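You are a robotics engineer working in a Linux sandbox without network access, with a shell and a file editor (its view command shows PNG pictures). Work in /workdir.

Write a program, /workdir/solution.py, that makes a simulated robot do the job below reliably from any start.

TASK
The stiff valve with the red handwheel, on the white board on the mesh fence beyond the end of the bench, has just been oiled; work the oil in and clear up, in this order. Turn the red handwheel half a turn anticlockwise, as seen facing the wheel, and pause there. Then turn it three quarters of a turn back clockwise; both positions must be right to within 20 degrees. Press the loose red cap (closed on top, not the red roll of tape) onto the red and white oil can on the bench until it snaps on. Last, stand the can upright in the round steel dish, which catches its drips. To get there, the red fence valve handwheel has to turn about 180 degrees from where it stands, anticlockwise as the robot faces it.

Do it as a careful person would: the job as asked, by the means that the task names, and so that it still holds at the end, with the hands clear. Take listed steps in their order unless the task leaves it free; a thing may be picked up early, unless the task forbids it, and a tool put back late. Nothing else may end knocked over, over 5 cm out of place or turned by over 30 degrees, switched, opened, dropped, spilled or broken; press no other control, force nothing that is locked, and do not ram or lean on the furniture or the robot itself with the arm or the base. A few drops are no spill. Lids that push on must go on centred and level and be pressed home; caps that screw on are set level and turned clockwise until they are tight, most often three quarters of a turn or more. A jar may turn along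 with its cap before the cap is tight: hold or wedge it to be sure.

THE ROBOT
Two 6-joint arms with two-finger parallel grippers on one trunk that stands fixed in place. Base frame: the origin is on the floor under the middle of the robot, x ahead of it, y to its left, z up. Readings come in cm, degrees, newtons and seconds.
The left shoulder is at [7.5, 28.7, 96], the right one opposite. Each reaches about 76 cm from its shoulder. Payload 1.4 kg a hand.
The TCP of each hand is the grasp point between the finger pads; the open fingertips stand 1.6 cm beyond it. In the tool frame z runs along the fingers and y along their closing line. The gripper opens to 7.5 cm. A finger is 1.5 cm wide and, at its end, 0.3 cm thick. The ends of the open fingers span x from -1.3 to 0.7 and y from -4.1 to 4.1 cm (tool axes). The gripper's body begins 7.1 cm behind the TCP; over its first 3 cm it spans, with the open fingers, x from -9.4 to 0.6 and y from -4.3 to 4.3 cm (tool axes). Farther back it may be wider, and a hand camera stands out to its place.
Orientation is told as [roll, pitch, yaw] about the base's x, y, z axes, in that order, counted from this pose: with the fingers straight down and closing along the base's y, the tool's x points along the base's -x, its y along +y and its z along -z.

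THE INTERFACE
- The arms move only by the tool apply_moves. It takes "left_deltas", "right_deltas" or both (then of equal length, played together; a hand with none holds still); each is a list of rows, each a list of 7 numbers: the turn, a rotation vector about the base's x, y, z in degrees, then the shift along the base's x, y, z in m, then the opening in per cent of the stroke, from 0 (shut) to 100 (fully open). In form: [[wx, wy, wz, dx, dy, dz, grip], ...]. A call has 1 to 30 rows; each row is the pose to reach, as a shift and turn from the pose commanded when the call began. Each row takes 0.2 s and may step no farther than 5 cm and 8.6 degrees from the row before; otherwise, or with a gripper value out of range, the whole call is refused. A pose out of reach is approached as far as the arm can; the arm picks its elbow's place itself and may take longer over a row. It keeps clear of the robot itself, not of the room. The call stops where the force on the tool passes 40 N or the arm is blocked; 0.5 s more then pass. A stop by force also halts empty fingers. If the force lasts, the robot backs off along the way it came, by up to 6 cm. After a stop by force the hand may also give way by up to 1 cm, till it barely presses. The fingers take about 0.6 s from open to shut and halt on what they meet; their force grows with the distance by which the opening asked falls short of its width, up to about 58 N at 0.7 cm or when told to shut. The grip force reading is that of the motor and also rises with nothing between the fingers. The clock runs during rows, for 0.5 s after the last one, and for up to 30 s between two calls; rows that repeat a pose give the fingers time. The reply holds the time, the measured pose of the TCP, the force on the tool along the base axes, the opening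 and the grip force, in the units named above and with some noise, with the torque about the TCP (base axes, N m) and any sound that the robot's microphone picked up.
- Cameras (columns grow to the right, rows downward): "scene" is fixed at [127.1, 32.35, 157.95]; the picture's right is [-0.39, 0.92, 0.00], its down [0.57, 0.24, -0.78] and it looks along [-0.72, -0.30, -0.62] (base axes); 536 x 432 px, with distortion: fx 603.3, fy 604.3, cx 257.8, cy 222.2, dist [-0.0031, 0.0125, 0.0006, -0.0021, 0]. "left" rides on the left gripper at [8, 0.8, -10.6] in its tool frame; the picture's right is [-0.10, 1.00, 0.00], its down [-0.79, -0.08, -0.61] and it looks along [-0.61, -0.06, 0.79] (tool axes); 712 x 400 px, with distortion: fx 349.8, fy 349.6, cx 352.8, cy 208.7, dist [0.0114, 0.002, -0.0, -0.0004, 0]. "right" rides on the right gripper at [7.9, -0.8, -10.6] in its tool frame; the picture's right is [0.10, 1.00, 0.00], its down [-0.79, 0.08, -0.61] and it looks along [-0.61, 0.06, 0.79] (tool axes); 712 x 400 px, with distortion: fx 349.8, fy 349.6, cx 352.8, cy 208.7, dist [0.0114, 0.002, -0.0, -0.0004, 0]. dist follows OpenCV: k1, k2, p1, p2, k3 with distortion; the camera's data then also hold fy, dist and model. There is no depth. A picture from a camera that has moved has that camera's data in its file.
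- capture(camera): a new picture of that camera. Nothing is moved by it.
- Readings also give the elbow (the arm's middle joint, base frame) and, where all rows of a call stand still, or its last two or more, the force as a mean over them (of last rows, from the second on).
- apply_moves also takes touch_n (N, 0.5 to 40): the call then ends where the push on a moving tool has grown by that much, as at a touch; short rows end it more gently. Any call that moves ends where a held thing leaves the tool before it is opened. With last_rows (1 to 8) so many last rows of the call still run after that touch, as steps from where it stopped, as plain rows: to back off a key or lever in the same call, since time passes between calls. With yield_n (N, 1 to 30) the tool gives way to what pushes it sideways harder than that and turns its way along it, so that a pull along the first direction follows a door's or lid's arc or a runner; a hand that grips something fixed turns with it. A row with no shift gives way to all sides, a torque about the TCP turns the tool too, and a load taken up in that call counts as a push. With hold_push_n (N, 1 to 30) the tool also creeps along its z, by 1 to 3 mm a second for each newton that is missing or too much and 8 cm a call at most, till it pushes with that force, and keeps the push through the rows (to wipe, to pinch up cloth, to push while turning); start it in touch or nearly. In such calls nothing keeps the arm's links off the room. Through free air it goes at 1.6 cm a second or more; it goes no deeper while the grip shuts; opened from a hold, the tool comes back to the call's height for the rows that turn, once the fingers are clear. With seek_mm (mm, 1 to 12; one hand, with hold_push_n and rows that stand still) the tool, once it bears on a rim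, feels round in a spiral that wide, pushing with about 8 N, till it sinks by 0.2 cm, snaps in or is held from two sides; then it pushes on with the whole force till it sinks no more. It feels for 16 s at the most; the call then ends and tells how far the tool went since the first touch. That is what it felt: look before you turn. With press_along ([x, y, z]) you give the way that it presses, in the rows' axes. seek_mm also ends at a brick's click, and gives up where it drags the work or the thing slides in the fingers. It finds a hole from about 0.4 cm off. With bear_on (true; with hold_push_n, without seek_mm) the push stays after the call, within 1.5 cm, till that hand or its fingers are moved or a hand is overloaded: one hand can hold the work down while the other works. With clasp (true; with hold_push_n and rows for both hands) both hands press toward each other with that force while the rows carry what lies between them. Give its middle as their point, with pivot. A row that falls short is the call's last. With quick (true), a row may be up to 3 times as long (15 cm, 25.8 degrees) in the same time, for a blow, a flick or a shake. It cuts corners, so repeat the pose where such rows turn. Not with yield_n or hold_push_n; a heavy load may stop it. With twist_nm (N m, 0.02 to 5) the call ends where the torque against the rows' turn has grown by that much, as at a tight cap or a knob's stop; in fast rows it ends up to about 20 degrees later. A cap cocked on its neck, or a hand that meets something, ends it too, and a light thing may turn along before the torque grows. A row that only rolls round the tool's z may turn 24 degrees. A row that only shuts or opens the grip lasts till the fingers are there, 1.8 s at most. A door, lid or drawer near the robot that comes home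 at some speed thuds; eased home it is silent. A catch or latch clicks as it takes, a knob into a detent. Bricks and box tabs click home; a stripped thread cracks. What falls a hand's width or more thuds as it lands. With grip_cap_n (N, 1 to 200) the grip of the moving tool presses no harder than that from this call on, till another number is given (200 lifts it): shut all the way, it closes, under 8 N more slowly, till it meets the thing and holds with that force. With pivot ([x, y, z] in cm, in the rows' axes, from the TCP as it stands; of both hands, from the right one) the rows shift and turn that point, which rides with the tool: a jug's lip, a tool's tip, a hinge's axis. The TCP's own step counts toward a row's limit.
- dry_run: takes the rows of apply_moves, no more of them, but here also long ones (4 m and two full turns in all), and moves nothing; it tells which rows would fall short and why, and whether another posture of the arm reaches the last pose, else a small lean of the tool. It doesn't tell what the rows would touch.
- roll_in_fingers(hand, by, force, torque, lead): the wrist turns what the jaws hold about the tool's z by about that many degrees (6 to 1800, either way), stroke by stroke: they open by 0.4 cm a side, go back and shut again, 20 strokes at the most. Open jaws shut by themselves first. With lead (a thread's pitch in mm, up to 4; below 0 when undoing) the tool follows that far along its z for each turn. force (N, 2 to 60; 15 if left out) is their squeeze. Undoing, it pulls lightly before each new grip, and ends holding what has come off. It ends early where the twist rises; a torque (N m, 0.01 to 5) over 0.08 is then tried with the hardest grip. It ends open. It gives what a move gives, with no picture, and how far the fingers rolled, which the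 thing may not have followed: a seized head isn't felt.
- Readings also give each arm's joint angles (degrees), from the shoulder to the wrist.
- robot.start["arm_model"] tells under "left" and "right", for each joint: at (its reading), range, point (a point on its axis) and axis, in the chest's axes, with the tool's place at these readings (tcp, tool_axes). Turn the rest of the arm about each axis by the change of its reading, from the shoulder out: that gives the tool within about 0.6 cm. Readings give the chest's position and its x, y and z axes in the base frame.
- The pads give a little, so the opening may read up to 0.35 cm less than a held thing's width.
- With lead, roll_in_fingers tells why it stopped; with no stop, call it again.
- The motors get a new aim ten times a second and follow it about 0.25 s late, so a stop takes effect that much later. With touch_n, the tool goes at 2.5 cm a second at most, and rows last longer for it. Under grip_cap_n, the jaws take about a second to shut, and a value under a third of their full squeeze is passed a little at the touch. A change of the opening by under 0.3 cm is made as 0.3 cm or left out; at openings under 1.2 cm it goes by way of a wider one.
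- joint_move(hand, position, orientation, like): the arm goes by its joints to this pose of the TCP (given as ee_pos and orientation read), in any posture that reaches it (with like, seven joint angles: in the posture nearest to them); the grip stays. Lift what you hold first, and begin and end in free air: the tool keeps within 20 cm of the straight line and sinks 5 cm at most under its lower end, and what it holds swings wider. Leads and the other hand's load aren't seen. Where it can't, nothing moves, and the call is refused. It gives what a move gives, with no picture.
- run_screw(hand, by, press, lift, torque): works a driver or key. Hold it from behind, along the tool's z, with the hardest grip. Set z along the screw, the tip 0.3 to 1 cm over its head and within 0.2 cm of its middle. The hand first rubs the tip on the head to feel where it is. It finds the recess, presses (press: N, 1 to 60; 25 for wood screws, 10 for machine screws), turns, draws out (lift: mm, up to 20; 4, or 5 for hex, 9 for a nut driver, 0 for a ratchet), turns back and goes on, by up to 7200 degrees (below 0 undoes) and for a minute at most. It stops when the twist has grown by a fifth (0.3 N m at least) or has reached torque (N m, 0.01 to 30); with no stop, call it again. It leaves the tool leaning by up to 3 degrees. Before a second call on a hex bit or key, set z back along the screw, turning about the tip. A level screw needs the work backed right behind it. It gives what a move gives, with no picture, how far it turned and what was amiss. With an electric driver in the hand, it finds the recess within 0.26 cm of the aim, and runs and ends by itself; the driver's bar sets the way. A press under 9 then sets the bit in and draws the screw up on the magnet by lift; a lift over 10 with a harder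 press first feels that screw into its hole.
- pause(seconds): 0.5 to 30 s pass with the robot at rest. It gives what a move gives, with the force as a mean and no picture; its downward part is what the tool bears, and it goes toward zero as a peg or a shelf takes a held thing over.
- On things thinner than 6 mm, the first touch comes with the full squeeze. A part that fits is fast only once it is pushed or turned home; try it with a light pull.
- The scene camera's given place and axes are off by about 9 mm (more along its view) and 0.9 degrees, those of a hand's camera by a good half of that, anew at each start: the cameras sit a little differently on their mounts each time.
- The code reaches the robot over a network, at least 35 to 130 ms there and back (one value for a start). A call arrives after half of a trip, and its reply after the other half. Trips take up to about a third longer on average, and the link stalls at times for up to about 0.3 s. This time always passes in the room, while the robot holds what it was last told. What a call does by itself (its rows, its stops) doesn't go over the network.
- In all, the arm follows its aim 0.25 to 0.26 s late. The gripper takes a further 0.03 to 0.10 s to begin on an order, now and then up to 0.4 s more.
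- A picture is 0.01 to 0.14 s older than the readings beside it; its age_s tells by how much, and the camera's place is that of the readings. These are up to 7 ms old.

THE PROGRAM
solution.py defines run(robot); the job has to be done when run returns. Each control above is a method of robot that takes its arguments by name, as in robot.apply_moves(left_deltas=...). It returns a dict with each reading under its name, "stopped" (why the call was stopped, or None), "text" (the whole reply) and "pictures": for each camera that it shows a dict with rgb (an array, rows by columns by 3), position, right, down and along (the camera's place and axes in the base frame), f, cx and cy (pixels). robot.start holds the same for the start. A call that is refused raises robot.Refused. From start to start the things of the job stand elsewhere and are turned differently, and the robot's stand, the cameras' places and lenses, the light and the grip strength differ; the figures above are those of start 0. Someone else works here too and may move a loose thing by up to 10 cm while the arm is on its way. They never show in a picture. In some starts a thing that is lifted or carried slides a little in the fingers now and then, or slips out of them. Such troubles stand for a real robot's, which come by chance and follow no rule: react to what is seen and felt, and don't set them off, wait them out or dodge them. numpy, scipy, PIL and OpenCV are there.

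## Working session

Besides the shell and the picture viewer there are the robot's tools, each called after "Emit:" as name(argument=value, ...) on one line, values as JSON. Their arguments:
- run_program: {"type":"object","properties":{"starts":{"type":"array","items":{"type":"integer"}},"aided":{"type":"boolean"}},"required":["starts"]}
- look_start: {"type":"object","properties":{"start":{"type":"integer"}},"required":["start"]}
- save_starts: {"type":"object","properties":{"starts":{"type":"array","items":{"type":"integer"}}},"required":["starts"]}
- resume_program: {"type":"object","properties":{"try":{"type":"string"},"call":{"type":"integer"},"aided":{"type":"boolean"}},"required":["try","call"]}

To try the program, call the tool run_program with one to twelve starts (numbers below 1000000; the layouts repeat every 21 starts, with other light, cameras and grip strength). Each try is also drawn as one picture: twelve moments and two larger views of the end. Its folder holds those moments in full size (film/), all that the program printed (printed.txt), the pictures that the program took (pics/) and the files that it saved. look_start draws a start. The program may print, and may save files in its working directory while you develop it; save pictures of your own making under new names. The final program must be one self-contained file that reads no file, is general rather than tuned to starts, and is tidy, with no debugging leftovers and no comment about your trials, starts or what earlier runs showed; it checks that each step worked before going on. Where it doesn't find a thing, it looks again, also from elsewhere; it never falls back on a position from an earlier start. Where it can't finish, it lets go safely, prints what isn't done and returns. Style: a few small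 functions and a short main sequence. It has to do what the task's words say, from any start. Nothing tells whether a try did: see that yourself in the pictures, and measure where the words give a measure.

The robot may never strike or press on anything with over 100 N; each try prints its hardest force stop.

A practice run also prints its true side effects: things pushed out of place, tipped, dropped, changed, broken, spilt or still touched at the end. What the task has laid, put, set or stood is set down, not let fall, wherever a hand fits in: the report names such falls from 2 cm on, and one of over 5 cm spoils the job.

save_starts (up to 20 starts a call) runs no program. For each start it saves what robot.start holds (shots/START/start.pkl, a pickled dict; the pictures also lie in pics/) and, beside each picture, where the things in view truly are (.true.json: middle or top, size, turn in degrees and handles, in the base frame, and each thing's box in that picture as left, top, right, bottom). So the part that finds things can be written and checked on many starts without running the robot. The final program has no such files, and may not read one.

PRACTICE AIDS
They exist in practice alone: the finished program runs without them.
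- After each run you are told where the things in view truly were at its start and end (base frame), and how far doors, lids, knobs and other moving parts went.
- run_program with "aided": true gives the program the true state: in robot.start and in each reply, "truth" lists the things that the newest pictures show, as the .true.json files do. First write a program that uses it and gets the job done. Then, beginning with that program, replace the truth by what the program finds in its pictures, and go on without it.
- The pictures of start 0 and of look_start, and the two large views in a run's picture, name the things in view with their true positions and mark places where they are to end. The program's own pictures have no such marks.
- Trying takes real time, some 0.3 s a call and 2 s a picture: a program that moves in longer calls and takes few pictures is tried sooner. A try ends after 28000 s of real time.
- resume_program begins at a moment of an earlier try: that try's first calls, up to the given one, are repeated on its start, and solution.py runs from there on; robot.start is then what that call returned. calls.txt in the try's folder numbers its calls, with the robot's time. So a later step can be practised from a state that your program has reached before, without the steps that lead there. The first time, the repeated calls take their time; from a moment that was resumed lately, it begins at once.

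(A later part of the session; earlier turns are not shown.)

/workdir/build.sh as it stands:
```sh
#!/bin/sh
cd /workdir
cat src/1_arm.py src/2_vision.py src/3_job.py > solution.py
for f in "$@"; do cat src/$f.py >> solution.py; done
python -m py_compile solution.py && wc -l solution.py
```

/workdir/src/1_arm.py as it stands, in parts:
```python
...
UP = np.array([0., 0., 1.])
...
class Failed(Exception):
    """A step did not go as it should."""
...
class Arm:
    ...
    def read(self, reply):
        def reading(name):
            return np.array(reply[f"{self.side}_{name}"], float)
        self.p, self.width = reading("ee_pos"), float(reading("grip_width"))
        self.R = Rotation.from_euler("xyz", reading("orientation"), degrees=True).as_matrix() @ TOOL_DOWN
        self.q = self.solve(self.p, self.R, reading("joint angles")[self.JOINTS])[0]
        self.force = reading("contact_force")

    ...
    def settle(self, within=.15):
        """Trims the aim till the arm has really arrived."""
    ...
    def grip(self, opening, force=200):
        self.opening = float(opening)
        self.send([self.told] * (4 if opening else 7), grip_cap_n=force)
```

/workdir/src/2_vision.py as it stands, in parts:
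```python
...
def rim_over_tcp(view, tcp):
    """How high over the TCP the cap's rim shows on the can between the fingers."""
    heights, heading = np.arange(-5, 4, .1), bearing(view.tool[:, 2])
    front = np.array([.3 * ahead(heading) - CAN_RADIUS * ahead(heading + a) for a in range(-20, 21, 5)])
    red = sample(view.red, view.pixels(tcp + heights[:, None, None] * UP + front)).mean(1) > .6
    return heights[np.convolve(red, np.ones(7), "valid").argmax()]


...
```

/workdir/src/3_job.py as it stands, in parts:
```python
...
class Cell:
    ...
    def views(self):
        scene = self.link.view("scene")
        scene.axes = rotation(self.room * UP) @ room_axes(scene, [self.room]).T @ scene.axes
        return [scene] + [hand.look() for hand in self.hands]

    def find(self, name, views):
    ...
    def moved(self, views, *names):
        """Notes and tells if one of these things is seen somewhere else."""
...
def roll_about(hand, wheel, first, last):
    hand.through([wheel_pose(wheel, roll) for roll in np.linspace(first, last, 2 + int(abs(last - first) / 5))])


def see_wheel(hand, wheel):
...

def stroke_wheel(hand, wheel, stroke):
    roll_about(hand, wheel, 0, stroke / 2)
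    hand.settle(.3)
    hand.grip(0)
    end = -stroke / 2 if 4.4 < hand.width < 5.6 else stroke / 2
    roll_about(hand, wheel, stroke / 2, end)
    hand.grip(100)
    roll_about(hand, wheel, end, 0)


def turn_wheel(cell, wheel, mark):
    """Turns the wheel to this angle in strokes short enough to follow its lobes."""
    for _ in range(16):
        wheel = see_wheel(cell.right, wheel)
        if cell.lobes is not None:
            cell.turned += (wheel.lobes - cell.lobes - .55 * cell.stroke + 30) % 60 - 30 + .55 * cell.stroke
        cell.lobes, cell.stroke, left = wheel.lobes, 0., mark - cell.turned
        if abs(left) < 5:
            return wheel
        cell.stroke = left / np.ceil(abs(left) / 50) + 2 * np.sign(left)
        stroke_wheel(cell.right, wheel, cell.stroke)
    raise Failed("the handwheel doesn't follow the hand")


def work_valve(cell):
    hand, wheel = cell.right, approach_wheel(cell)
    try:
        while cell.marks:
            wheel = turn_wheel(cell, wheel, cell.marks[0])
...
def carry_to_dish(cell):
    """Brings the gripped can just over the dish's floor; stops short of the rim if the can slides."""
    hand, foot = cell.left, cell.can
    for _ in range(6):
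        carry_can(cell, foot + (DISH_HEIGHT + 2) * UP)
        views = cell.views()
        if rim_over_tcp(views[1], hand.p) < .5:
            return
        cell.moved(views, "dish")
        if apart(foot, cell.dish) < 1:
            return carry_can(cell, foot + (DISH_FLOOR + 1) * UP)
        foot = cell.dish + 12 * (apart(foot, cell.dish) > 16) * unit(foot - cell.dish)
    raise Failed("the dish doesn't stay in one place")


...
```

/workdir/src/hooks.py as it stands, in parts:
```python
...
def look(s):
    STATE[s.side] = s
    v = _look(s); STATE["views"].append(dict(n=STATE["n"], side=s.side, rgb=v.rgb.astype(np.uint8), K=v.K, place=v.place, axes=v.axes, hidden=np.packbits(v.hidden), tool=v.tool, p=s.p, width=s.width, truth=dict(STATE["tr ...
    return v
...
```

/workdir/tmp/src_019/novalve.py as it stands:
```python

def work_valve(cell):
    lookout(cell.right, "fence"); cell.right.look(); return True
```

```bash
cd /workdir; cat src/hooks.py; cat lg.sh; cat src/novalve.py; cat tmp/views.py; ./lg.sh 025_start38 | head -80
```

```text
# ---- practice hooks
import pickle, functools, traceback
np.set_printoptions(precision=2, suppress=True, linewidth=220)
LOG = open("log.txt", "w"); MOV = open("moves.txt", "w"); STATE = dict(truth={}, n=0, t=0, views=[])
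def log(*a): print("%6.1f" % STATE["t"], *a, file=LOG, flush=True)
def note(reply):
    STATE["t"] = reply.get("time_s", STATE["t"])
    for l in reply.get("text", "").split("\n"):
        if l.startswith(("heard", "stopped")): log("   !!", l[:90])
    for t in reply.get("truth") or []:
        k = {"lid": "cap", "penetrating oil can": "can", "steel parts dish": "dish", "red fence valve handwheel": "wheel"}.get(t["name"])
        if k: STATE["truth"][k] = t
def T(*ks): return " ".join(f"{k}={STATE['truth'][k]['centre']}" + (f"@{STATE['truth'][k]['now']}" if k == "wheel" else "") for k in ks if k in STATE["truth"])
class Spy:
    def __init__(s, robot): s.r = robot; s.start = robot.start; s.Refused = robot.Refused; note(robot.start)
    def __getattr__(s, k):
        def call(**a):
            r = getattr(s.r, k)(**a); note(r); STATE["n"] += 1
            if k == "apply_moves":
                sd = "left" if "left_deltas" in a else "right"; h = STATE.get(sd)
                print(STATE["n"], STATE["t"], sd[0], len(a[sd + "_deltas"]), r[sd + "_ee_pos"], "e%.0f" % r[sd + "_joint angles"][3], "w", r[sd + "_grip_width"], "g", r[sd + "_grip_force"], "F", np.round(r[sd + "_contact_force"]), "push %.1f" % (h.push if h else 0), T("cap", "can"), *[l for l in r["text"].split("\n") if l.startswith(("heard", "stopped"))], file=MOV, flush=True)
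            return r
        return call
def short(x):
    if isinstance(x, Grasp): return f"Grasp(h{x.heading:.0f} dip{x.dip} z{x.offset[2]})"
    if isinstance(x, Arm): return x.side
    if isinstance(x, Cap): return f"Cap({x.middle} tilt{x.axes[:2,2]*57.3} m{x.match:.2f})"
    if isinstance(x, Wheel): return f"Wheel({x.middle} {x.lobes%60:.1f} m{x.match:.2f})"
    if isinstance(x, tuple): return "(" + ", ".join(map(short, x)) + ")"
    if isinstance(x, list): return f"[{len(x)}]"
    if isinstance(x, np.ndarray) and x.size > 9: return "."
    if isinstance(x, float): return "%.2f" % x
    return str(x)[:60] if isinstance(x, (np.ndarray, str, bool, int, type(None), np.bool_)) else "."
def trace(owner, name, *truths):
    f = owner[name] if isinstance(owner, dict) else getattr(owner, name)
    @functools.wraps(f)
    def g(*a, **k):
        try: r = f(*a, **k)
        except Exception as e:
            log(f"#{STATE['n']}", name, "RAISED", repr(e)[:150]); raise
        h = next((x for x in a if isinstance(x, Arm)), None)
        log(f"#{STATE['n']}", name, *[x for x in a if isinstance(x, str)], "->", short(r), f"| {h.side[0]} p{h.p} w{h.width} F{h.force.round()} push{h.push:.0f}" if h else "", "|", T(*truths)); return r
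    owner.__setitem__(name, g) if isinstance(owner, dict) else setattr(owner, name, g)
G = globals()
for n, ts in dict(see_wheel=["wheel"], turn_wheel=["wheel"], cap_near=["cap"], can_near=["can"], plan_capping=[], take_can=['can'], rim_over_tcp=['can'], set_down=['can','dish'], take=["cap", "can"], bear_down=["cap", "can"], carry_can=["can", "dish"],
                  press=["cap", "can"], withdraw=["cap", "can"], seat_cap=["cap", "can"], bench_edge=[], **G.get("EXTRA", {})).items():
    if n in G: trace(G, n, *ts)
trace(Cell, "find", "cap", "can", "dish"); trace(Arm, "grip", "cap", "can")
_look = Hand.look
def look(s):
    STATE[s.side] = s
    v = _look(s); STATE["views"].append(dict(n=STATE["n"], side=s.side, rgb=v.rgb.astype(np.uint8), K=v.K, place=v.place, axes=v.axes, hidden=np.packbits(v.hidden), tool=v.tool, p=s.p, width=s.width, truth=dict(STATE["truth"])))
    return v
Hand.look = look
_run = run
def run(robot):
    try: _run(Spy(robot))
    except Exception: traceback.print_exc(limit=-4)
    pickle.dump(STATE["views"], open("views.pkl", "wb"))
#!/bin/sh
# usage: lg.sh run_folder [extra grep -v pattern]
grep -v "find \|bench_edge\| take ->\| seat_cap ->\|set_down ->\|see_wheel\|${2:-zzzz}" /workdir/runs/$1/log.txt | sed 's/tilt\[0. 0.\] //; s/  */ /g; s/-> None //' | cut -c1-170

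def work_valve(cell):
    lookout(cell.right, "fence"); cell.right.look(); cell.marks = []
exec(open('tmp/load.py').read())
def views(run):
    out=[]
    for d in pickle.load(open(f'runs/{run}/views.pkl','rb')):
        K=d['K'];v=View(dict(f=K[0,0],fy=K[1,1],cx=K[0,2],cy=K[1,2],rgb=d['rgb'],position=d['place'],right=d['axes'][:,0],down=d['axes'][:,1],along=d['axes'][:,2]))
        v.hidden=np.unpackbits(d['hidden'])[:v.grey.size].reshape(v.grey.shape)>0;vars(v).update({k:d[k] for k in('n','side','tool','p','width','truth')});out.append(v)
    return out
def show(vs,n=3,sc=.8,marks=None):
    ims=[]
    for i,v in enumerate(vs):
        im=(255*(v.rgb[...,::-1]/255)**.7).astype(np.uint8).copy()
        for q in getattr(v,'marks',[]): cv2.circle(im,tuple((q*16).round().astype(int)),20,(0,255,0),-1,cv2.LINE_AA,4)
        im=cv2.resize(im,None,fx=sc,fy=sc,interpolation=cv2.INTER_AREA);cv2.putText(im,f'#{v.n} {v.side}',(4,14),0,.5,(0,255,255),1);ims.append(im)
    while len(ims)%n: ims.append(ims[0]*0)
    cv2.imwrite('tmp/m.png',np.vstack([np.hstack(ims[i:i+n]) for i in range(0,len(ims),n)]))
 14.6 #13 grip | r p[ 47.79 -38.35 68.38] w4.83 F[0. 0. 0.] push0 | can=[65.3, 12.0, 80.1]
 18.6 #15 grip | r p[ 47.09 -38.86 67.91] w7.49 F[-2. 1. -0.] push0 | can=[65.3, 12.0, 80.1]
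 26.0 #21 grip | r p[ 47.93 -38.52 68.59] w5.08 F[-0. 1. -0.] push0 | can=[65.3, 12.0, 80.1]
 30.1 #23 grip | r p[ 47.61 -38.91 68.37] w7.46 F[-1. -1. -3.] push0 | can=[65.3, 12.0, 80.1]
 37.4 #29 grip | r p[ 47.98 -38.65 68.76] w5.18 F[-1. 0. 1.] push0 | can=[65.3, 12.0, 80.1]
 41.5 #31 grip | r p[ 47.32 -38.99 68.31] w7.46 F[-2. 0. -0.] push0 | can=[65.3, 12.0, 80.1]
 47.4 #35 grip | r p[ 47.88 -38.51 68.65] w4.87 F[1. 1. 1.] push0 | can=[65.3, 12.0, 80.1]
 51.7 #37 grip | r p[ 47.27 -39.01 68.22] w7.49 F[-2. -0. -1.] push0 | can=[65.3, 12.0, 80.1]
 58.1 #43 grip | r p[ 47.82 -38.59 68.58] w5.21 F[-1. 0. 0.] push0 | can=[65.3, 12.0, 80.1]
 60.7 #45 grip | r p[ 47.9 -38.75 68.74] w7.49 F[-0. -1. -1.] push0 | can=[65.3, 12.0, 80.1]
 61.5 #47 turn_wheel -> Wheel([ 47.62 -38.26 69.4 ] 11.3 m1.00) | wheel=[48.0, -38.4, 68.4]@539.2
 70.1 #52 grip | r p[ 48.04 -38.58 68.73] w4.58 F[-0. 0. 0.] push0 | can=[65.3, 12.0, 80.1]
 74.1 #54 grip | r p[ 48.26 -38.4 69.17] w7.49 F[-1. 1. 4.] push0 | can=[65.3, 12.0, 80.1]
 79.7 #58 grip | r p[ 47.95 -38.53 68.64] w5.11 F[ 1. -0. -0.] push0 | can=[65.3, 12.0, 80.1]
 83.8 #60 grip | r p[ 48.25 -38.17 69.1 ] w7.46 F[-2. 1. 3.] push0 | can=[65.3, 12.0, 80.1]
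 90.4 #65 grip | r p[ 47.9 -38.42 68.51] w5.21 F[1. 0. 2.] push0 | can=[65.3, 12.0, 80.1]
 94.5 #67 grip | r p[ 48.07 -38.26 68.53] w7.49 F[-1. 1. 1.] push0 | can=[65.3, 12.0, 80.1]
 100.1 #71 grip | r p[ 47.85 -38.41 68.43] w4.97 F[-1. 0. 1.] push0 | can=[65.3, 12.0, 80.1]
 104.6 #73 grip | r p[ 48.1 -38.3 68.75] w7.49 F[-1. 1. 4.] push0 | can=[65.3, 12.0, 80.1]
 110.4 #77 grip | r p[ 47.78 -38.35 68.5 ] w5.0 F[-2. -2. 2.] push0 | can=[65.3, 12.0, 80.1]
 115.2 #79 grip | r p[ 48.18 -38.25 68.98] w7.49 F[-2. 0. 5.] push0 | can=[65.3, 12.0, 80.1]
 121.2 #83 grip | r p[ 47.8 -38.32 68.52] w5.0 F[-0. -1. 1.] push0 | can=[65.3, 12.0, 80.1]
 125.5 #85 grip | r p[ 47.77 -38.1 68.39] w7.46 F[-2. 0. 3.] push0 | can=[65.3, 12.0, 80.1]
 131.1 #89 grip | r p[ 47.97 -38.34 68.68] w5.21 F[-2. -2. 2.] push0 | can=[65.3, 12.0, 80.1]
 135.5 #91 grip | r p[ 48.08 -38.22 68.62] w7.49 F[-1. -0. 3.] push0 | can=[65.3, 12.0, 80.1]
 137.2 #93 turn_wheel -> Wheel([ 47.63 -38.05 69.3 ] 37.6 m0.97) | wheel=[48.0, -38.4, 68.4]@205.5
 142.5 #95 grip | r p[ 47.96 -38.41 68.59] w7.49 F[-2. -0. 2.] push0 | can=[65.3, 12.0, 80.1]
 152.4 #102 plan_capping -> (right, Grasp(h26 dip14 z1.4), None) | 
 172.7 #109 cap_near -> Cap([72.83 2.38 77.26] m0.70) | cap=[73.5, 1.4, 74.3]
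 182.2 #118 grip | r p[72.22 2.14 76.66] w6.51 F[-2. -0. -1.] push0 | cap=[73.5, 1.4, 74.3] can=[65.3, 12.0, 80.1]
 185.8 #121 cap_near -> Cap([70.08 1.07 97.51] tilt[-0.26 -0.02] m0.75) | cap=[70.9, 0.2, 94.2]
 191.3 #127 cap_near -> Cap([54.84 5.67 93.24] tilt[0.47 0.52] m0.57) | cap=[56.0, 4.4, 90.1]
 191.3 #127 can_near -> [63.9 13.13 75.07] | can=[65.3, 12.0, 80.1]
 197.3 #133 cap_near | cap=[65.0, 11.9, 89.5]
 197.3 #133 can_near -> [64.19 13.45 75.41] | can=[65.3, 12.0, 80.1]
 210.9 #148 bear_down | r p[63.32 12.95 89.78] w6.51 F[-7. -5. 7.] push5 | cap=[65.3, 12.1, 87.4] can=[65.3, 12.1, 80.1]
 216.8 !! stopped in row 3 (right hand): the arm was blocked; the commanded pose is now the measured
 216.8 #153 bear_down RAISED Failed('stopped in row 3 (right hand): the arm was blocked; the commanded pose is now the measured one')
 218.4 #154 grip | r p[63.41 12.83 90.09] w7.49 F[-3. -2. 0.] push0 | cap=[65.4, 12.2, 87.4] can=[65.4, 12.2, 80.1]
 221.5 #156 withdraw | r p[58.56 9.25 95.35] w7.49 F[ 1. -0. -3.] push0 | cap=[65.4, 12.2, 87.4] can=[65.4, 12.2, 80.1]
 221.5 #156 press | r p[58.56 9.25 95.35] w7.49 F[ 1. -0. -3.] push0 | cap=[65.4, 12.2, 87.4] can=[65.4, 12.2, 80.1]
 231.1 #165 take RAISED Failed('things have been moved')
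 246.5 #177 cap_near -> Cap([65.97 11.74 88.04] m0.97) | cap=[65.4, 12.2, 87.4]
 257.3 #187 grip | l p[65.78 11.68 89.22] w6.47 F[ 5. -1. 1.] push0 | cap=[65.5, 12.2, 87.8] can=[65.4, 12.2, 80.1]
 272.5 !! heard: snap
 272.5 #204 bear_down | l p[65.52 11.89 88.09] w6.47 F[-2. 1. 11.] push15 | cap=[65.3, 12.2, 87.3] can=[65.3, 12.2, 80.1]
 276.0 #206 grip | l p[65.64 11.86 88.28] w7.46 F[ 5. -3. 1.] push0 | cap=[65.3, 12.3, 87.3] can=[65.3, 12.3, 80.1]
 278.6 #208 withdraw | l p[62. 12.86 95.25] w7.46 F[-5. 1. -2.] push0 | cap=[65.3, 12.3, 87.3] can=[65.3, 12.3, 80.1]
 278.6 #208 press | l p[62. 12.86 95.25] w7.46 F[-5. 1. -2.] push0 | cap=[65.3, 12.3, 87.3] can=[65.3, 12.3, 80.1]
 287.0 #217 take RAISED Failed('things have been moved')
 287.0 #217 take_can RAISED Failed('things have been moved')
 301.4 #229 cap_near -> Cap([65.41 11.76 88.29] m0.87) | cap=[65.3, 12.3, 87.3]
 309.4 #235 grip | l p[65.15 11.73 84.38] w6.47 F[-2. 1. 2.] push0 | cap=[65.3, 12.2, 87.3] can=[65.3, 12.2, 80.1]
 309.4 #235 take_can | can=[65.3, 12.2, 80.1]
 312.6 #238 carry_can | can=[65.1, 12.1, 85.7] dish=[51.7, 26.8, 74.1]
 312.6 #241 rim_over_tcp -> 1.70 | can=[65.1, 12.1, 85.7]
 315.2 #242 carry_can | can=[59.2, 16.9, 86.1] dish=[51.7, 26.8, 74.1]
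 315.2 #245 rim_over_tcp -> 1.70 | can=[59.3, 17.0, 86.1]
 318.5 #246 carry_can | can=[50.5, 24.8, 86.2] dish=[51.7, 26.8, 74.1]
 318.5 #249 rim_over_tcp -> 1.70 | can=[50.5, 24.8, 86.2]
 321.6 #251 carry_can | can=[50.6, 25.2, 82.7] dish=[51.7, 26.8, 74.1]
 329.8 #261 bear_down | l p[50.69 25.3 85.57] w6.47 F[-1. -0. 4.] push3 | cap=[50.8, 25.3, 88.7] can=[50.8, 25.4, 81.5]
 332.4 #263 grip | l p[50.71 25.17 85.65] w7.49 F[-2. 1. 1.] push0 | cap=[50.8, 25.4, 88.7] can=[50.8, 25.4, 81.5]
 335.4 #265 withdraw | l p[45.24 25.8 95.22] w7.49 F[ 0. 0. -3.] push0 | cap=[50.8, 25.4, 88.7] can=[50.8, 25.4, 81.5]
```

```bash
cd /workdir; ls runs | tail -30; for r in 025_start38 025_start36; do grep see_wheel runs/$r/log.txt | sed 's/  */ /g' | cut -c1-190; done
```

```text
017_start4
017_start5
018_start23
018_start24
018_start27
018_start28
018_start29
018_start30
018_start31
018_start32
018_start33
018_start34
019_start23
019_start29
019_start35
019_start36
019_start37
019_start38
019_start39
019_start40
019_start41
020_start29
020_start36
020_start38
021_start38
022_start38
023_start38
024_start29
025_start36
025_start38
 6.2 #5 see_wheel -> Wheel([ 47.61 -37.37 69.33] 11.5 m0.96) | r p[ 43.82 -32.02 75.84] w7.49 F[0. 1. 3.] push0 | wheel=[48.0, -38.4, 68.4]@360.0
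 7.6 #7 see_wheel -> Wheel([ 47.7 -37.98 69.28] 11.9 m0.97) | r p[ 46.07 -35.11 71.67] w7.49 F[-4. 0. 4.] push0 | wheel=[48.0, -38.4, 68.4]@360.0
 9.8 #10 see_wheel -> Wheel([ 47.57 -38.24 69.31] 12.0 m0.99) | r p[ 47.85 -38.31 68.61] w7.49 F[-3. 1. 2.] push0 | wheel=[48.0, -38.4, 68.4]@360.0
 20.4 #17 see_wheel -> Wheel([ 47.64 -38.28 69.3 ] 59.4 m1.00) | r p[ 47.11 -38.71 67.73] w7.49 F[-1. 2. 0.] push0 | wheel=[48.0, -38.4, 68.4]@407.5
 31.7 #25 see_wheel -> Wheel([ 47.66 -38.3 69.39] 42.2 m0.97) | r p[ 47.82 -38.76 68.47] w7.46 F[ 2. 2. -4.] push0 | wheel=[48.0, -38.4, 68.4]@450.0
 43.2 #33 see_wheel -> Wheel([ 47.6 -38.28 69.38] 23.9 m1.00) | r p[ 47.45 -38.69 68.22] w7.46 F[ 0. 1. -2.] push0 | wheel=[48.0, -38.4, 68.4]@492.0
 53.3 #39 see_wheel -> Wheel([ 47.64 -38.27 69.37] 4.8 m0.99) | r p[ 47.42 -38.73 68.24] w7.49 F[ 3. 1. -3.] push0 | wheel=[48.0, -38.4, 68.4]@532.8
 61.5 #47 see_wheel -> Wheel([ 47.62 -38.26 69.4 ] 11.3 m1.00) | r p[ 47.8 -38.59 68.59] w7.49 F[ 1. 1. -3.] push0 | wheel=[48.0, -38.4, 68.4]@539.2
 65.3 #49 see_wheel -> Wheel([ 47.62 -38.25 69.38] 11.2 m1.00) | r p[ 47.8 -38.59 68.59] w7.49 F[ 1. 1. -3.] push0 | wheel=[48.0, -38.4, 68.4]@539.2
 75.7 #56 see_wheel -> Wheel([ 47.61 -38.04 69.34] 22.1 m1.00) | r p[ 47.9 -38.76 69.03] w7.49 F[-2. 0. 2.] push0 | wheel=[48.0, -38.4, 68.4]@490.0
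 85.4 #62 see_wheel -> Wheel([ 47.67 -38.04 69.31] 37.2 m0.99) | r p[ 47.92 -38.45 68.98] w7.46 F[-3. -1. 4.] push0 | wheel=[48.0, -38.4, 68.4]@445.2
 96.1 #69 see_wheel -> Wheel([ 47.62 -38.01 69.3 ] 54.4 m1.00) | r p[ 47.95 -38.53 68.67] w7.49 F[-3. -2. 3.] push0 | wheel=[48.0, -38.4, 68.4]@402.5
 106.2 #75 see_wheel -> Wheel([ 47.6 -37.98 69.29] 20.0 m0.99) | r p[ 47.84 -38.37 68.59] w7.49 F[-3. -1. 3.] push0 | wheel=[48.0, -38.4, 68.4]@368.2
 116.8 #81 see_wheel -> Wheel([ 47.61 -37.98 69.32] 20.0 m1.00) | r p[ 47.85 -38.41 68.58] w7.49 F[-2. -2. 2.] push0 | wheel=[48.0, -38.4, 68.4]@308.1
 127.0 #87 see_wheel -> Wheel([ 47.6 -37.99 69.31] 29.7 m0.97) | r p[ 47.71 -38.4 68.45] w7.46 F[-0. -1. 0.] push0 | wheel=[48.0, -38.4, 68.4]@257.8
 137.2 #93 see_wheel -> Wheel([ 47.63 -38.05 69.3 ] 37.6 m0.97) | r p[ 47.95 -38.44 68.61] w7.49 F[-2. -0. 1.] push0 | wheel=[48.0, -38.4, 68.4]@205.5
 5.7 #5 see_wheel -> Wheel([ 44.22 -34.22 68.61] 11.8 m0.98) | r p[ 39.5 -29.37 75.71] w7.49 F[-1. -1. 2.] push0 | wheel=[44.5, -34.8, 68.4]@360.0
 7.2 #7 see_wheel -> Wheel([ 44.19 -34.53 68.38] 11.9 m0.99) | r p[ 42.7 -32.14 70.81] w7.49 F[-1. 0. 4.] push0 | wheel=[44.5, -34.8, 68.4]@360.0
 8.5 #9 see_wheel -> Wheel([ 44.21 -34.51 68.36] 12.1 m1.00) | r p[ 44.28 -34.92 67.88] w7.49 F[-2. 1. 4.] push0 | wheel=[44.5, -34.8, 68.4]@360.0
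 17.9 #15 see_wheel -> Wheel([ 44.27 -34.57 68.4 ] 57.9 m1.00) | r p[ 44.02 -34.97 67.23] w7.49 F[ 2. 2. -4.] push0 | wheel=[44.5, -34.8, 68.4]@406.1
 27.9 #21 see_wheel -> Wheel([ 44.27 -34.55 68.4 ] 43.0 m1.00) | r p[ 44.09 -34.97 67.16] w7.49 F[ 2. 1. -4.] push0 | wheel=[44.5, -34.8, 68.4]@451.1
 37.4 #27 see_wheel -> Wheel([ 44.22 -34.53 68.43] 27.4 m0.99) | r p[ 44.06 -35. 67.31] w7.49 F[ 3. 2. -4.] push0 | wheel=[44.5, -34.8, 68.4]@495.5
 47.0 #33 see_wheel -> Wheel([ 44.24 -34.52 68.42] 6.3 m1.00) | r p[ 44.05 -34.98 67.34] w7.49 F[ 2. 0. -4.] push0 | wheel=[44.5, -34.8, 68.4]@534.2
 54.1 #40 see_wheel -> Wheel([ 44.23 -34.52 68.4 ] 12.0 m1.00) | r p[ 44.36 -34.87 67.53] w7.49 F[ 2. 1. -1.] push0 | wheel=[44.5, -34.8, 68.4]@540.1
 57.9 #42 see_wheel -> Wheel([ 44.23 -34.5 68.39] 12.1 m1.00) | r p[ 44.36 -34.87 67.53] w7.49 F[ 2. 1. -1.] push0 | wheel=[44.5, -34.8, 68.4]@540.1
 68.0 #49 see_wheel -> Wheel([ 44.23 -34.33 68.36] 24.9 m0.98) | r p[ 44.64 -34.89 67.78] w7.49 F[-2. -1. 3.] push0 | wheel=[44.5, -34.8, 68.4]@493.0
 77.4 #55 see_wheel -> Wheel([ 44.3 -34.36 68.35] 40.2 m0.99) | r p[ 44.7 -34.77 67.72] w7.49 F[-2. -2. 2.] push0 | wheel=[44.5, -34.8, 68.4]@447.9
 87.0 #61 see_wheel -> Wheel([ 44.24 -34.31 68.37] 55.5 m0.99) | r p[ 44.74 -34.74 67.77] w7.49 F[-2. -1. 2.] push0 | wheel=[44.5, -34.8, 68.4]@403.6
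 96.4 #67 see_wheel -> Wheel([ 44.24 -34.3 68.36] 12.0 m0.99) | r p[ 44.76 -34.7 67.8 ] w7.49 F[-2. -0. 3.] push0 | wheel=[44.5, -34.8, 68.4]@359.9
 105.8 #73 see_wheel -> Wheel([ 44.21 -34.27 68.37] 25.7 m0.98) | r p[ 44.74 -34.62 67.82] w7.49 F[-2. -2. 2.] push0 | wheel=[44.5, -34.8, 68.4]@313.7
 115.2 #79 see_wheel -> Wheel([ 44.27 -34.35 68.32] 41.6 m0.98) | r p[ 44.69 -34.74 67.71] w7.45 F[-2. -1. 2.] push0 | wheel=[44.5, -34.8, 68.4]@269.3
```

```bash
cd /workdir; python - <<'E'
import re
p='src/3_job.py'; s=open(p).read()
s=s.replace('''        return [scene] + [hand.look() for hand in self.hands]
''','''        views = [hand.look() for hand in self.hands]
        for view, hand in zip(views, self.hands):
            view.place = view.place - hand.bias[2] * UP
        return [scene] + views
''')
s=s.replace('''        views = cell.views()
        if rim_over_tcp(views[1], hand.p) < .5:
            return
        cell.moved(views, "dish")
''','''        views = cell.views()
        if rim_over_tcp(views[1], hand.p - hand.bias[2] * UP) < .5:
            return
        cell.moved(views, "dish")
''')
old=s[s.index('def stroke_wheel'):s.index('def work_valve')]
new='''def stroke_wheel(hand, wheel, stroke):
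    """Grips the wheel, rolls it anticlockwise and lets go; gives the roll made with a sound grip."""
    roll_about(hand, wheel, 0, stroke / 2)
    hand.settle(.3)
    hand.grip(0)
    end = -stroke / 2 if 4.4 < hand.width < 5.6 else stroke / 2
    roll_about(hand, wheel, stroke / 2, end)
    hand.grip(100)
    roll_about(hand, wheel, end, 0)
    return stroke / 2 - end


def turn_wheel(cell, wheel, mark):
    """Turns the wheel to this angle in strokes of half a lobe's pitch, so that its lobes can be counted."""
    for _ in range(24):
        wheel = see_wheel(cell.right, wheel)
        if cell.lobes is not None:
            likely = .7 * cell.stroke
            cell.turned += likely + (wheel.lobes - cell.lobes - likely + 30) % 60 - 30
        cell.lobes, cell.stroke, left = wheel.lobes, 0., mark - cell.turned
        if abs(left) < 5:
            return wheel
        cell.stroke = left / np.ceil(abs(left) / 31) + 3 * np.sign(left)
        cell.stroke = stroke_wheel(cell.right, wheel, cell.stroke)
    raise Failed("the handwheel doesn't follow the hand")


'''
s=s.replace(old,new)
open(p,'w').write(s)
p='src/hooks.py'; s=open(p).read()
s=s.replace('''Hand.look = look
''','''Hand.look = look
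_cap_near, _can_near = cap_near, can_near
def cap_near(view, *a, **k):
    STATE["views"][-1].setdefault("cap_near", []).append((a, k)); return _cap_near(view, *a, **k)
def can_near(view, *a, **k):
    STATE["views"][-1].setdefault("can_near", []).append((a, k)); return _can_near(view, *a, **k)
''')
open(p,'w').write(s)
p='tmp/views.py'; s=open(p).read()
s=s.replace("out.append(v)","v.cap_near=d.get('cap_near',[]);v.can_near=d.get('can_near',[]);out.append(v)")
open(p,'w').write(s)
E
./build.sh hooks
```

```text
1172 solution.py
```

Emit:
run_program(starts=[42,43,44,45,46,47,48,49,50,51,52], aided=true)

```text
start 42: the program ran to its end; ended at 254 s after 216 calls; force stops 0; side effects: none; picture: runs/026_start42/film.png
truly, at the start (base frame, cm): red fence valve handwheel middle [44.5, -41.9, 68.4], turned to 360.0 degrees (shut 0.0, open 1440.0); penetrating oil can middle [57.3, 8.3, 80.1], turned 115.0 degrees; steel parts dish middle [47.7, 17.3, 74.1], turned 135.0 degrees
truly, at the end (base frame, cm): red fence valve handwheel middle [44.5, -41.9, 68.4], turned to 268.0 degrees (shut 0.0, open 1440.0); penetrating oil can middle [47.4, 17.4, 81.5], turned 122.0 degrees; steel parts dish middle [47.7, 17.3, 74.1], turned 135.0 degrees; lid middle [47.4, 17.4, 88.7], turned 154.0 degrees
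truly, parts that move: red fence valve handwheel turns from 0 (shut) to 1440 (open) degrees: 360 at the start, 268 to 540.9 on the way, 268 at the end; red tie tab turns from 0 (shut) to 25 (open) degrees: -0 at the start, -0 to -0 on the way, -0 at the end; yellow cable tie tail turns from 0 (shut) to 30 (open) degrees: -0 at the start, -0 to -0 on the way, -0 at the end; green bench valve handwheel turns from 0 (shut) to 1440 (open) degrees: 0 at the start, 0 to 0 on the way, 0 at the end
All done.

start 43: the program ran to its end; ended at 280 s after 239 calls; force stops 0; side effects: none; picture: runs/026_start43/film.png
truly, at the start (base frame, cm): red fence valve handwheel middle [44.5, -27.8, 68.4], turned to 360.0 degrees (shut 0.0, open 1440.0); penetrating oil can middle [64.4, 31.3, 80.1], turned -114.0 degrees; steel parts dish middle [45.7, 33.7, 74.1], turned -46.0 degrees; red tie tab middle [56.1, -29.5, 76.9], turned to -0.0 degrees (shut 0.0, open 25.0)
truly, at the end (base frame, cm): red fence valve handwheel middle [44.5, -27.8, 68.4], turned to 271.5 degrees (shut 0.0, open 1440.0); penetrating oil can middle [46.2, 33.7, 81.5], turned -109.0 degrees; steel parts dish middle [45.7, 33.7, 74.1], turned -46.0 degrees; lid middle [46.2, 33.7, 88.7], turned 155.0 degrees; red tie tab middle [56.1, -29.5, 76.9], turned to -0.0 degrees (shut 0.0, open 25.0)
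truly, parts that move: red fence valve handwheel turns from 0 (shut) to 1440 (open) degrees: 360 at the start, 264.3 to 540.6 on the way, 271.5 at the end; red tie tab turns from 0 (shut) to 25 (open) degrees: -0 at the start, -0 to -0 on the way, -0 at the end; yellow cable tie tail turns from 0 (shut) to 30 (open) degrees: -0 at the start, -0 to -0 on the way, -0 at the end; green bench valve handwheel turns from 0 (shut) to 1440 (open) degrees: 0 at the start, 0 to 0 on the way, 0 at the end; fittings drawer slides from 0 (shut) to 340 (open) mm: 0 at the start, 0 to 0 on the way, 0 at the end
Starting over: things have been moved.
All done.

start 44: the program ran to its end; ended at 284 s after 245 calls; force stops 0; side effects: none; picture: runs/026_start44/film.png
truly, at the start (base frame, cm): red fence valve handwheel middle [40.9, -38.4, 68.4], turned to 360.0 degrees (shut 0.0, open 1440.0); penetrating oil can middle [57.2, 11.1, 80.1], turned -42.0 degrees; steel parts dish middle [52.8, 28.3, 74.1], turned -56.0 degrees; red tie tab middle [52.5, -40.2, 76.9], turned to -0.0 degrees (shut 0.0, open 25.0); lid middle [66.5, 1.4, 74.3], turned 135.0 degrees
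truly, at the end (base frame, cm): red fence valve handwheel middle [40.9, -38.4, 68.4], turned to 267.6 degrees (shut 0.0, open 1440.0); penetrating oil can middle [52.6, 27.5, 81.5], turned -24.0 degrees; steel parts dish middle [52.8, 28.3, 74.1], turned -56.0 degrees; lid middle [52.6, 27.5, 88.7], turned 135.0 degrees
truly, parts that move: red fence valve handwheel turns from 0 (shut) to 1440 (open) degrees: 360 at the start, 267.6 to 541.5 on the way, 267.6 at the end; red tie tab turns from 0 (shut) to 25 (open) degrees: -0 at the start, -0 to -0 on the way, -0 at the end; yellow cable tie tail turns from 0 (shut) to 30 (open) degrees: -0 at the start, -0 to -0 on the way, -0 at the end; green bench valve handwheel turns from 0 (shut) to 1440 (open) degrees: 0 at the start, 0 to 0 on the way, 0 at the end
All done.

start 45: the program ran to its end; ended at 320 s after 261 calls; force stops 0; side effects: none; picture: runs/026_start45/film.png
truly, at the start (base frame, cm): red fence valve handwheel middle [44.5, -34.8, 68.4], turned to 360.0 degrees (shut 0.0, open 1440.0); penetrating oil can middle [60.5, 15.5, 80.1], turned -113.0 degrees; steel parts dish middle [48.2, 31.2, 74.1], turned 101.0 degrees; red tie tab middle [56.1, -36.6, 76.9], turned to -0.0 degrees (shut 0.0, open 25.0)
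truly, at the end (base frame, cm): red fence valve handwheel middle [44.5, -34.8, 68.4], turned to 268.9 degrees (shut 0.0, open 1440.0); penetrating oil can middle [48.9, 31.8, 81.5], turned -96.0 degrees; steel parts dish middle [48.2, 31.2, 74.1], turned 101.0 degrees; lid middle [48.9, 31.8, 88.7], turned 160.0 degrees; red tie tab middle [56.1, -36.6, 76.9], turned to -0.0 degrees (shut 0.0, open 25.0)
truly, parts that move: red fence valve handwheel turns from 0 (shut) to 1440 (open) degrees: 360 at the start, 268.9 to 540.1 on the way, 268.9 at the end; red tie tab turns from 0 (shut) to 25 (open) degrees: -0 at the start, -0 to -0 on the way, -0 at the end; yellow cable tie tail turns from 0 (shut) to 30 (open) degrees: -0 at the start, -0 to -0 on the way, -0 at the end; green bench valve handwheel turns from 0 (shut) to 1440 (open) degrees: 0 at the start, 0 to 0 on the way, 0 at the end; fittings drawer slides from 0 (shut) to 340 (open) mm: 0 at the start, 0 to 0 on the way, 0 at the end
All done.

start 46: the program ran to its end; ended at 373 s after 296 calls; force stops 0; side effects: none; picture: runs/026_start46/film.png
truly, at the start (base frame, cm): red fence valve handwheel middle [44.5, -34.8, 68.4], turned to 360.0 degrees (shut 0.0, open 1440.0); penetrating oil can middle [65.1, 11.2, 80.1], turned 135.0 degrees; steel parts dish middle [53.1, 36.3, 74.1], turned -22.0 degrees; red tie tab middle [56.1, -36.6, 76.9], turned to -0.0 degrees (shut 0.0, open 25.0)
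truly, at the end (base frame, cm): red fence valve handwheel middle [44.5, -34.8, 68.4], turned to 269.2 degrees (shut 0.0, open 1440.0); penetrating oil can middle [53.6, 36.5, 81.5], turned 160.0 degrees; steel parts dish middle [53.1, 36.3, 74.1], turned -22.0 degrees; lid middle [53.6, 36.5, 88.7], turned 176.0 degrees; red tie tab middle [56.1, -36.6, 76.9], turned to -0.0 degrees (shut 0.0, open 25.0)
truly, parts that move: red fence valve handwheel turns from 0 (shut) to 1440 (open) degrees: 360 at the start, 269.2 to 539.4 on the way, 269.2 at the end; red tie tab turns from 0 (shut) to 25 (open) degrees: -0 at the start, -0 to -0 on the way, -0 at the end; yellow cable tie tail turns from 0 (shut) to 30 (open) degrees: -0 at the start, -0 to -0 on the way, -0 at the end; green bench valve handwheel turns from 0 (shut) to 1440 (open) degrees: 0 at the start, 0 to 0 on the way, 0 at the end; fittings drawer slides from 0 (shut) to 340 (open) mm: 0 at the start, 0 to 0 on the way, 0 at the end
All done.

start 47: the program ran to its end; ended at 293 s after 243 calls; force stops 0; side effects: none; picture: runs/026_start47/film.png
truly, at the start (base frame, cm): red fence valve handwheel middle [44.5, -27.8, 68.4], turned to 360.0 degrees (shut 0.0, open 1440.0); penetrating oil can middle [62.3, 26.4, 80.1], turned -33.0 degrees; steel parts dish middle [51.9, 43.6, 74.1], turned -104.0 degrees; red tie tab middle [56.1, -29.5, 76.9], turned to -0.0 degrees (shut 0.0, open 25.0)
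truly, at the end (base frame, cm): red fence valve handwheel middle [44.5, -27.8, 68.4], turned to 267.2 degrees (shut 0.0, open 1440.0); penetrating oil can middle [52.4, 43.8, 81.5], turned -13.0 degrees; steel parts dish middle [51.9, 43.6, 74.1], turned -104.0 degrees; lid middle [52.4, 43.8, 88.7], turned 167.0 degrees; red tie tab middle [56.1, -29.5, 76.9], turned to -0.0 degrees (shut 0.0, open 25.0)
truly, parts that move: red fence valve handwheel turns from 0 (shut) to 1440 (open) degrees: 360 at the start, 267.2 to 541.8 on the way, 267.2 at the end; red tie tab turns from 0 (shut) to 25 (open) degrees: -0 at the start, -0 to -0 on the way, -0 at the end; yellow cable tie tail turns from 0 (shut) to 30 (open) degrees: -0 at the start, -0 to -0 on the way, -0 at the end; green bench valve handwheel turns from 0 (shut) to 1440 (open) degrees: 0 at the start, 0 to 0 on the way, 0 at the end; fittings drawer slides from 0 (shut) to 340 (open) mm: 0 at the start, 0 to 0 on the way, 0 at the end
Starting over: the dish is not to be seen.
All done.

start 48: the program ran to its end; ended at 511 s after 358 calls; force stops 0; side effects: oil spray tipped; oil spray on the floor; picture: runs/026_start48/film.png
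truly, at the start (base frame, cm): red fence valve handwheel middle [40.9, -31.3, 68.4], turned to 360.0 degrees (shut 0.0, open 1440.0); penetrating oil can middle [60.5, 15.8, 80.1], turned 135.0 degrees; steel parts dish middle [48.8, 25.9, 74.1], turned -50.0 degrees; red tie tab middle [52.5, -33.1, 76.9], turned to -0.0 degrees (shut 0.0, open 25.0)
truly, at the end (base frame, cm): red fence valve handwheel middle [40.9, -31.3, 68.4], turned to 267.2 degrees (shut 0.0, open 1440.0); steel parts dish middle [48.8, 25.9, 74.1], turned -49.0 degrees
truly, parts that move: red fence valve handwheel turns from 0 (shut) to 1440 (open) degrees: 360 at the start, 267.2 to 541.9 on the way, 267.2 at the end; red tie tab turns from 0 (shut) to 25 (open) degrees: -0 at the start, -0 to -0 on the way, -0 at the end; yellow cable tie tail turns from 0 (shut) to 30 (open) degrees: -0 at the start, -0 to -0 on the way, -0 at the end; green bench valve handwheel turns from 0 (shut) to 1440 (open) degrees: 0 at the start, 0 to 0 on the way, 0 at the end
Starting over: the can is not to be seen.
Starting over: the can is not to be seen.
Starting over: the can is not to be seen.
Starting over: the can is not to be seen.
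Starting over: the can is not to be seen.
Starting over: the can is not to be seen.
Starting over: the can is not to be seen.
Starting over: the can is not to be seen.
Starting over: the can is not to be seen.
Starting over: the can is not to be seen.
Starting over: the can is not to be seen.
Starting over: the can is not to be seen.
Starting over: the can is not to be seen.
Starting over: the can is not to be seen.
Not done: capping the can, standing the can in the dish

start 49: the program ran to its end; ended at 274 s after 229 calls; force stops 0; side effects: none; picture: runs/026_start49/film.png
truly, at the start (base frame, cm): red fence valve handwheel middle [44.5, -27.8, 68.4], turned to 360.0 degrees (shut 0.0, open 1440.0); penetrating oil can middle [60.7, 22.6, 80.1], turned 130.0 degrees; steel parts dish middle [50.7, 36.3, 74.1], turned -117.0 degrees; red tie tab middle [56.1, -29.5, 76.9], turned to -0.0 degrees (shut 0.0, open 25.0)
truly, at the end (base frame, cm): red fence valve handwheel middle [44.5, -27.8, 68.4], turned to 269.0 degrees (shut 0.0, open 1440.0); penetrating oil can middle [50.7, 36.6, 81.5], turned 143.0 degrees; steel parts dish middle [50.7, 36.3, 74.1], turned -116.0 degrees; lid middle [50.7, 36.6, 88.7], turned 130.0 degrees; red tie tab middle [56.1, -29.5, 76.9], turned to -0.0 degrees (shut 0.0, open 25.0)
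truly, parts that move: red fence valve handwheel turns from 0 (shut) to 1440 (open) degrees: 360 at the start, 269 to 540.2 on the way, 269 at the end; red tie tab turns from 0 (shut) to 25 (open) degrees: -0 at the start, -0 to -0 on the way, -0 at the end; yellow cable tie tail turns from 0 (shut) to 30 (open) degrees: -0 at the start, -0 to -0 on the way, -0 at the end; green bench valve handwheel turns from 0 (shut) to 1440 (open) degrees: 0 at the start, 0 to 0 on the way, 0 at the end; fittings drawer slides from 0 (shut) to 340 (open) mm: 0 at the start, 0 to 0 on the way, 0 at the end
Starting over: stopped in row 5 (left hand): the held thing left the tool; the commanded pose is now the measured one.
All done.

start 50: the program ran to its end; ended at 280 s after 233 calls; force stops 0; side effects: none; picture: runs/026_start50/film.png
truly, at the start (base frame, cm): red fence valve handwheel middle [44.5, -27.8, 68.4], turned to 360.0 degrees (shut 0.0, open 1440.0); penetrating oil can middle [63.3, 24.8, 80.1], turned -87.0 degrees; steel parts dish middle [57.1, 37.6, 74.1], turned -45.0 degrees; red tie tab middle [56.1, -29.5, 76.9], turned to -0.0 degrees (shut 0.0, open 25.0)
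truly, at the end (base frame, cm): red fence valve handwheel middle [44.5, -27.8, 68.4], turned to 268.9 degrees (shut 0.0, open 1440.0); penetrating oil can middle [57.0, 37.7, 81.5], turned -73.0 degrees; steel parts dish middle [57.1, 37.6, 74.1], turned -45.0 degrees; lid middle [57.0, 37.7, 88.7], turned 155.0 degrees; red tie tab middle [56.1, -29.5, 76.9], turned to -0.0 degrees (shut 0.0, open 25.0)
truly, parts that move: red fence valve handwheel turns from 0 (shut) to 1440 (open) degrees: 360 at the start, 268.9 to 539.4 on the way, 268.9 at the end; red tie tab turns from 0 (shut) to 25 (open) degrees: -0 at the start, -0 to -0 on the way, -0 at the end; yellow cable tie tail turns from 0 (shut) to 30 (open) degrees: -0 at the start, -0 to -0 on the way, -0 at the end; green bench valve handwheel turns from 0 (shut) to 1440 (open) degrees: 0 at the start, 0 to 0 on the way, 0 at the end; fittings drawer slides from 0 (shut) to 340 (open) mm: 0 at the start, 0 to 0 on the way, 0 at the end
Starting over: the dish is not to be seen.
All done.

start 51: the program ran to its end; ended at 271 s after 223 calls; force stops 0; side effects: none; picture: runs/026_start51/film.png
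truly, at the start (base frame, cm): red fence valve handwheel middle [40.9, -38.4, 68.4], turned to 360.0 degrees (shut 0.0, open 1440.0); penetrating oil can middle [53.0, 16.8, 80.1], turned 142.0 degrees; steel parts dish middle [46.2, 30.4, 74.1], turned 36.0 degrees; red tie tab middle [52.5, -40.2, 76.9], turned to -0.0 degrees (shut 0.0, open 25.0)
truly, at the end (base frame, cm): red fence valve handwheel middle [40.9, -38.4, 68.4], turned to 266.2 degrees (shut 0.0, open 1440.0); penetrating oil can middle [46.3, 30.1, 81.5], turned 158.0 degrees; steel parts dish middle [46.2, 30.4, 74.1], turned 36.0 degrees; lid middle [46.3, 30.1, 88.7], turned 146.0 degrees
truly, parts that move: red fence valve handwheel turns from 0 (shut) to 1440 (open) degrees: 360 at the start, 266.2 to 542.5 on the way, 266.2 at the end; red tie tab turns from 0 (shut) to 25 (open) degrees: -0 at the start, -0 to -0 on the way, -0 at the end; yellow cable tie tail turns from 0 (shut) to 30 (open) degrees: -0 at the start, -0 to -0 on the way, -0 at the end; green bench valve handwheel turns from 0 (shut) to 1440 (open) degrees: 0 at the start, 0 to 0 on the way, 0 at the end
Starting over: the dish is not to be seen.
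All done.

start 52: the program ran to its end; ended at 247 s after 216 calls; force stops 0; side effects: none; picture: runs/026_start52/film.png
truly, at the start (base frame, cm): red fence valve handwheel middle [40.9, -31.3, 68.4], turned to 360.0 degrees (shut 0.0, open 1440.0); penetrating oil can middle [48.8, 20.8, 80.1], turned -46.0 degrees; steel parts dish middle [49.6, 41.6, 74.1], turned -78.0 degrees; red tie tab middle [52.5, -33.1, 76.9], turned to -0.0 degrees (shut 0.0, open 25.0); lid middle [66.5, 8.5, 74.3], turned 135.0 degrees
truly, at the end (base frame, cm): red fence valve handwheel middle [40.9, -31.3, 68.4], turned to 266.9 degrees (shut 0.0, open 1440.0); penetrating oil can middle [49.4, 40.8, 81.5], turned -16.0 degrees; steel parts dish middle [49.6, 41.6, 74.1], turned -78.0 degrees; lid middle [49.4, 40.8, 88.7], turned 161.0 degrees; red tie tab middle [52.5, -33.1, 76.9], turned to -0.0 degrees (shut 0.0, open 25.0)
truly, parts that move: red fence valve handwheel turns from 0 (shut) to 1440 (open) degrees: 360 at the start, 266.9 to 541.4 on the way, 266.9 at the end; red tie tab turns from 0 (shut) to 25 (open) degrees: -0 at the start, -0 to -0 on the way, -0 at the end; yellow cable tie tail turns from 0 (shut) to 30 (open) degrees: -0 at the start, -0 to -0 on the way, -0 at the end; green bench valve handwheel turns from 0 (shut) to 1440 (open) degrees: 0 at the start, 0 to 0 on the way, 0 at the end; fittings drawer slides from 0 (shut) to 340 (open) mm: 0 at the start, 0 to 0 on the way, 0 at the end
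All done.
```

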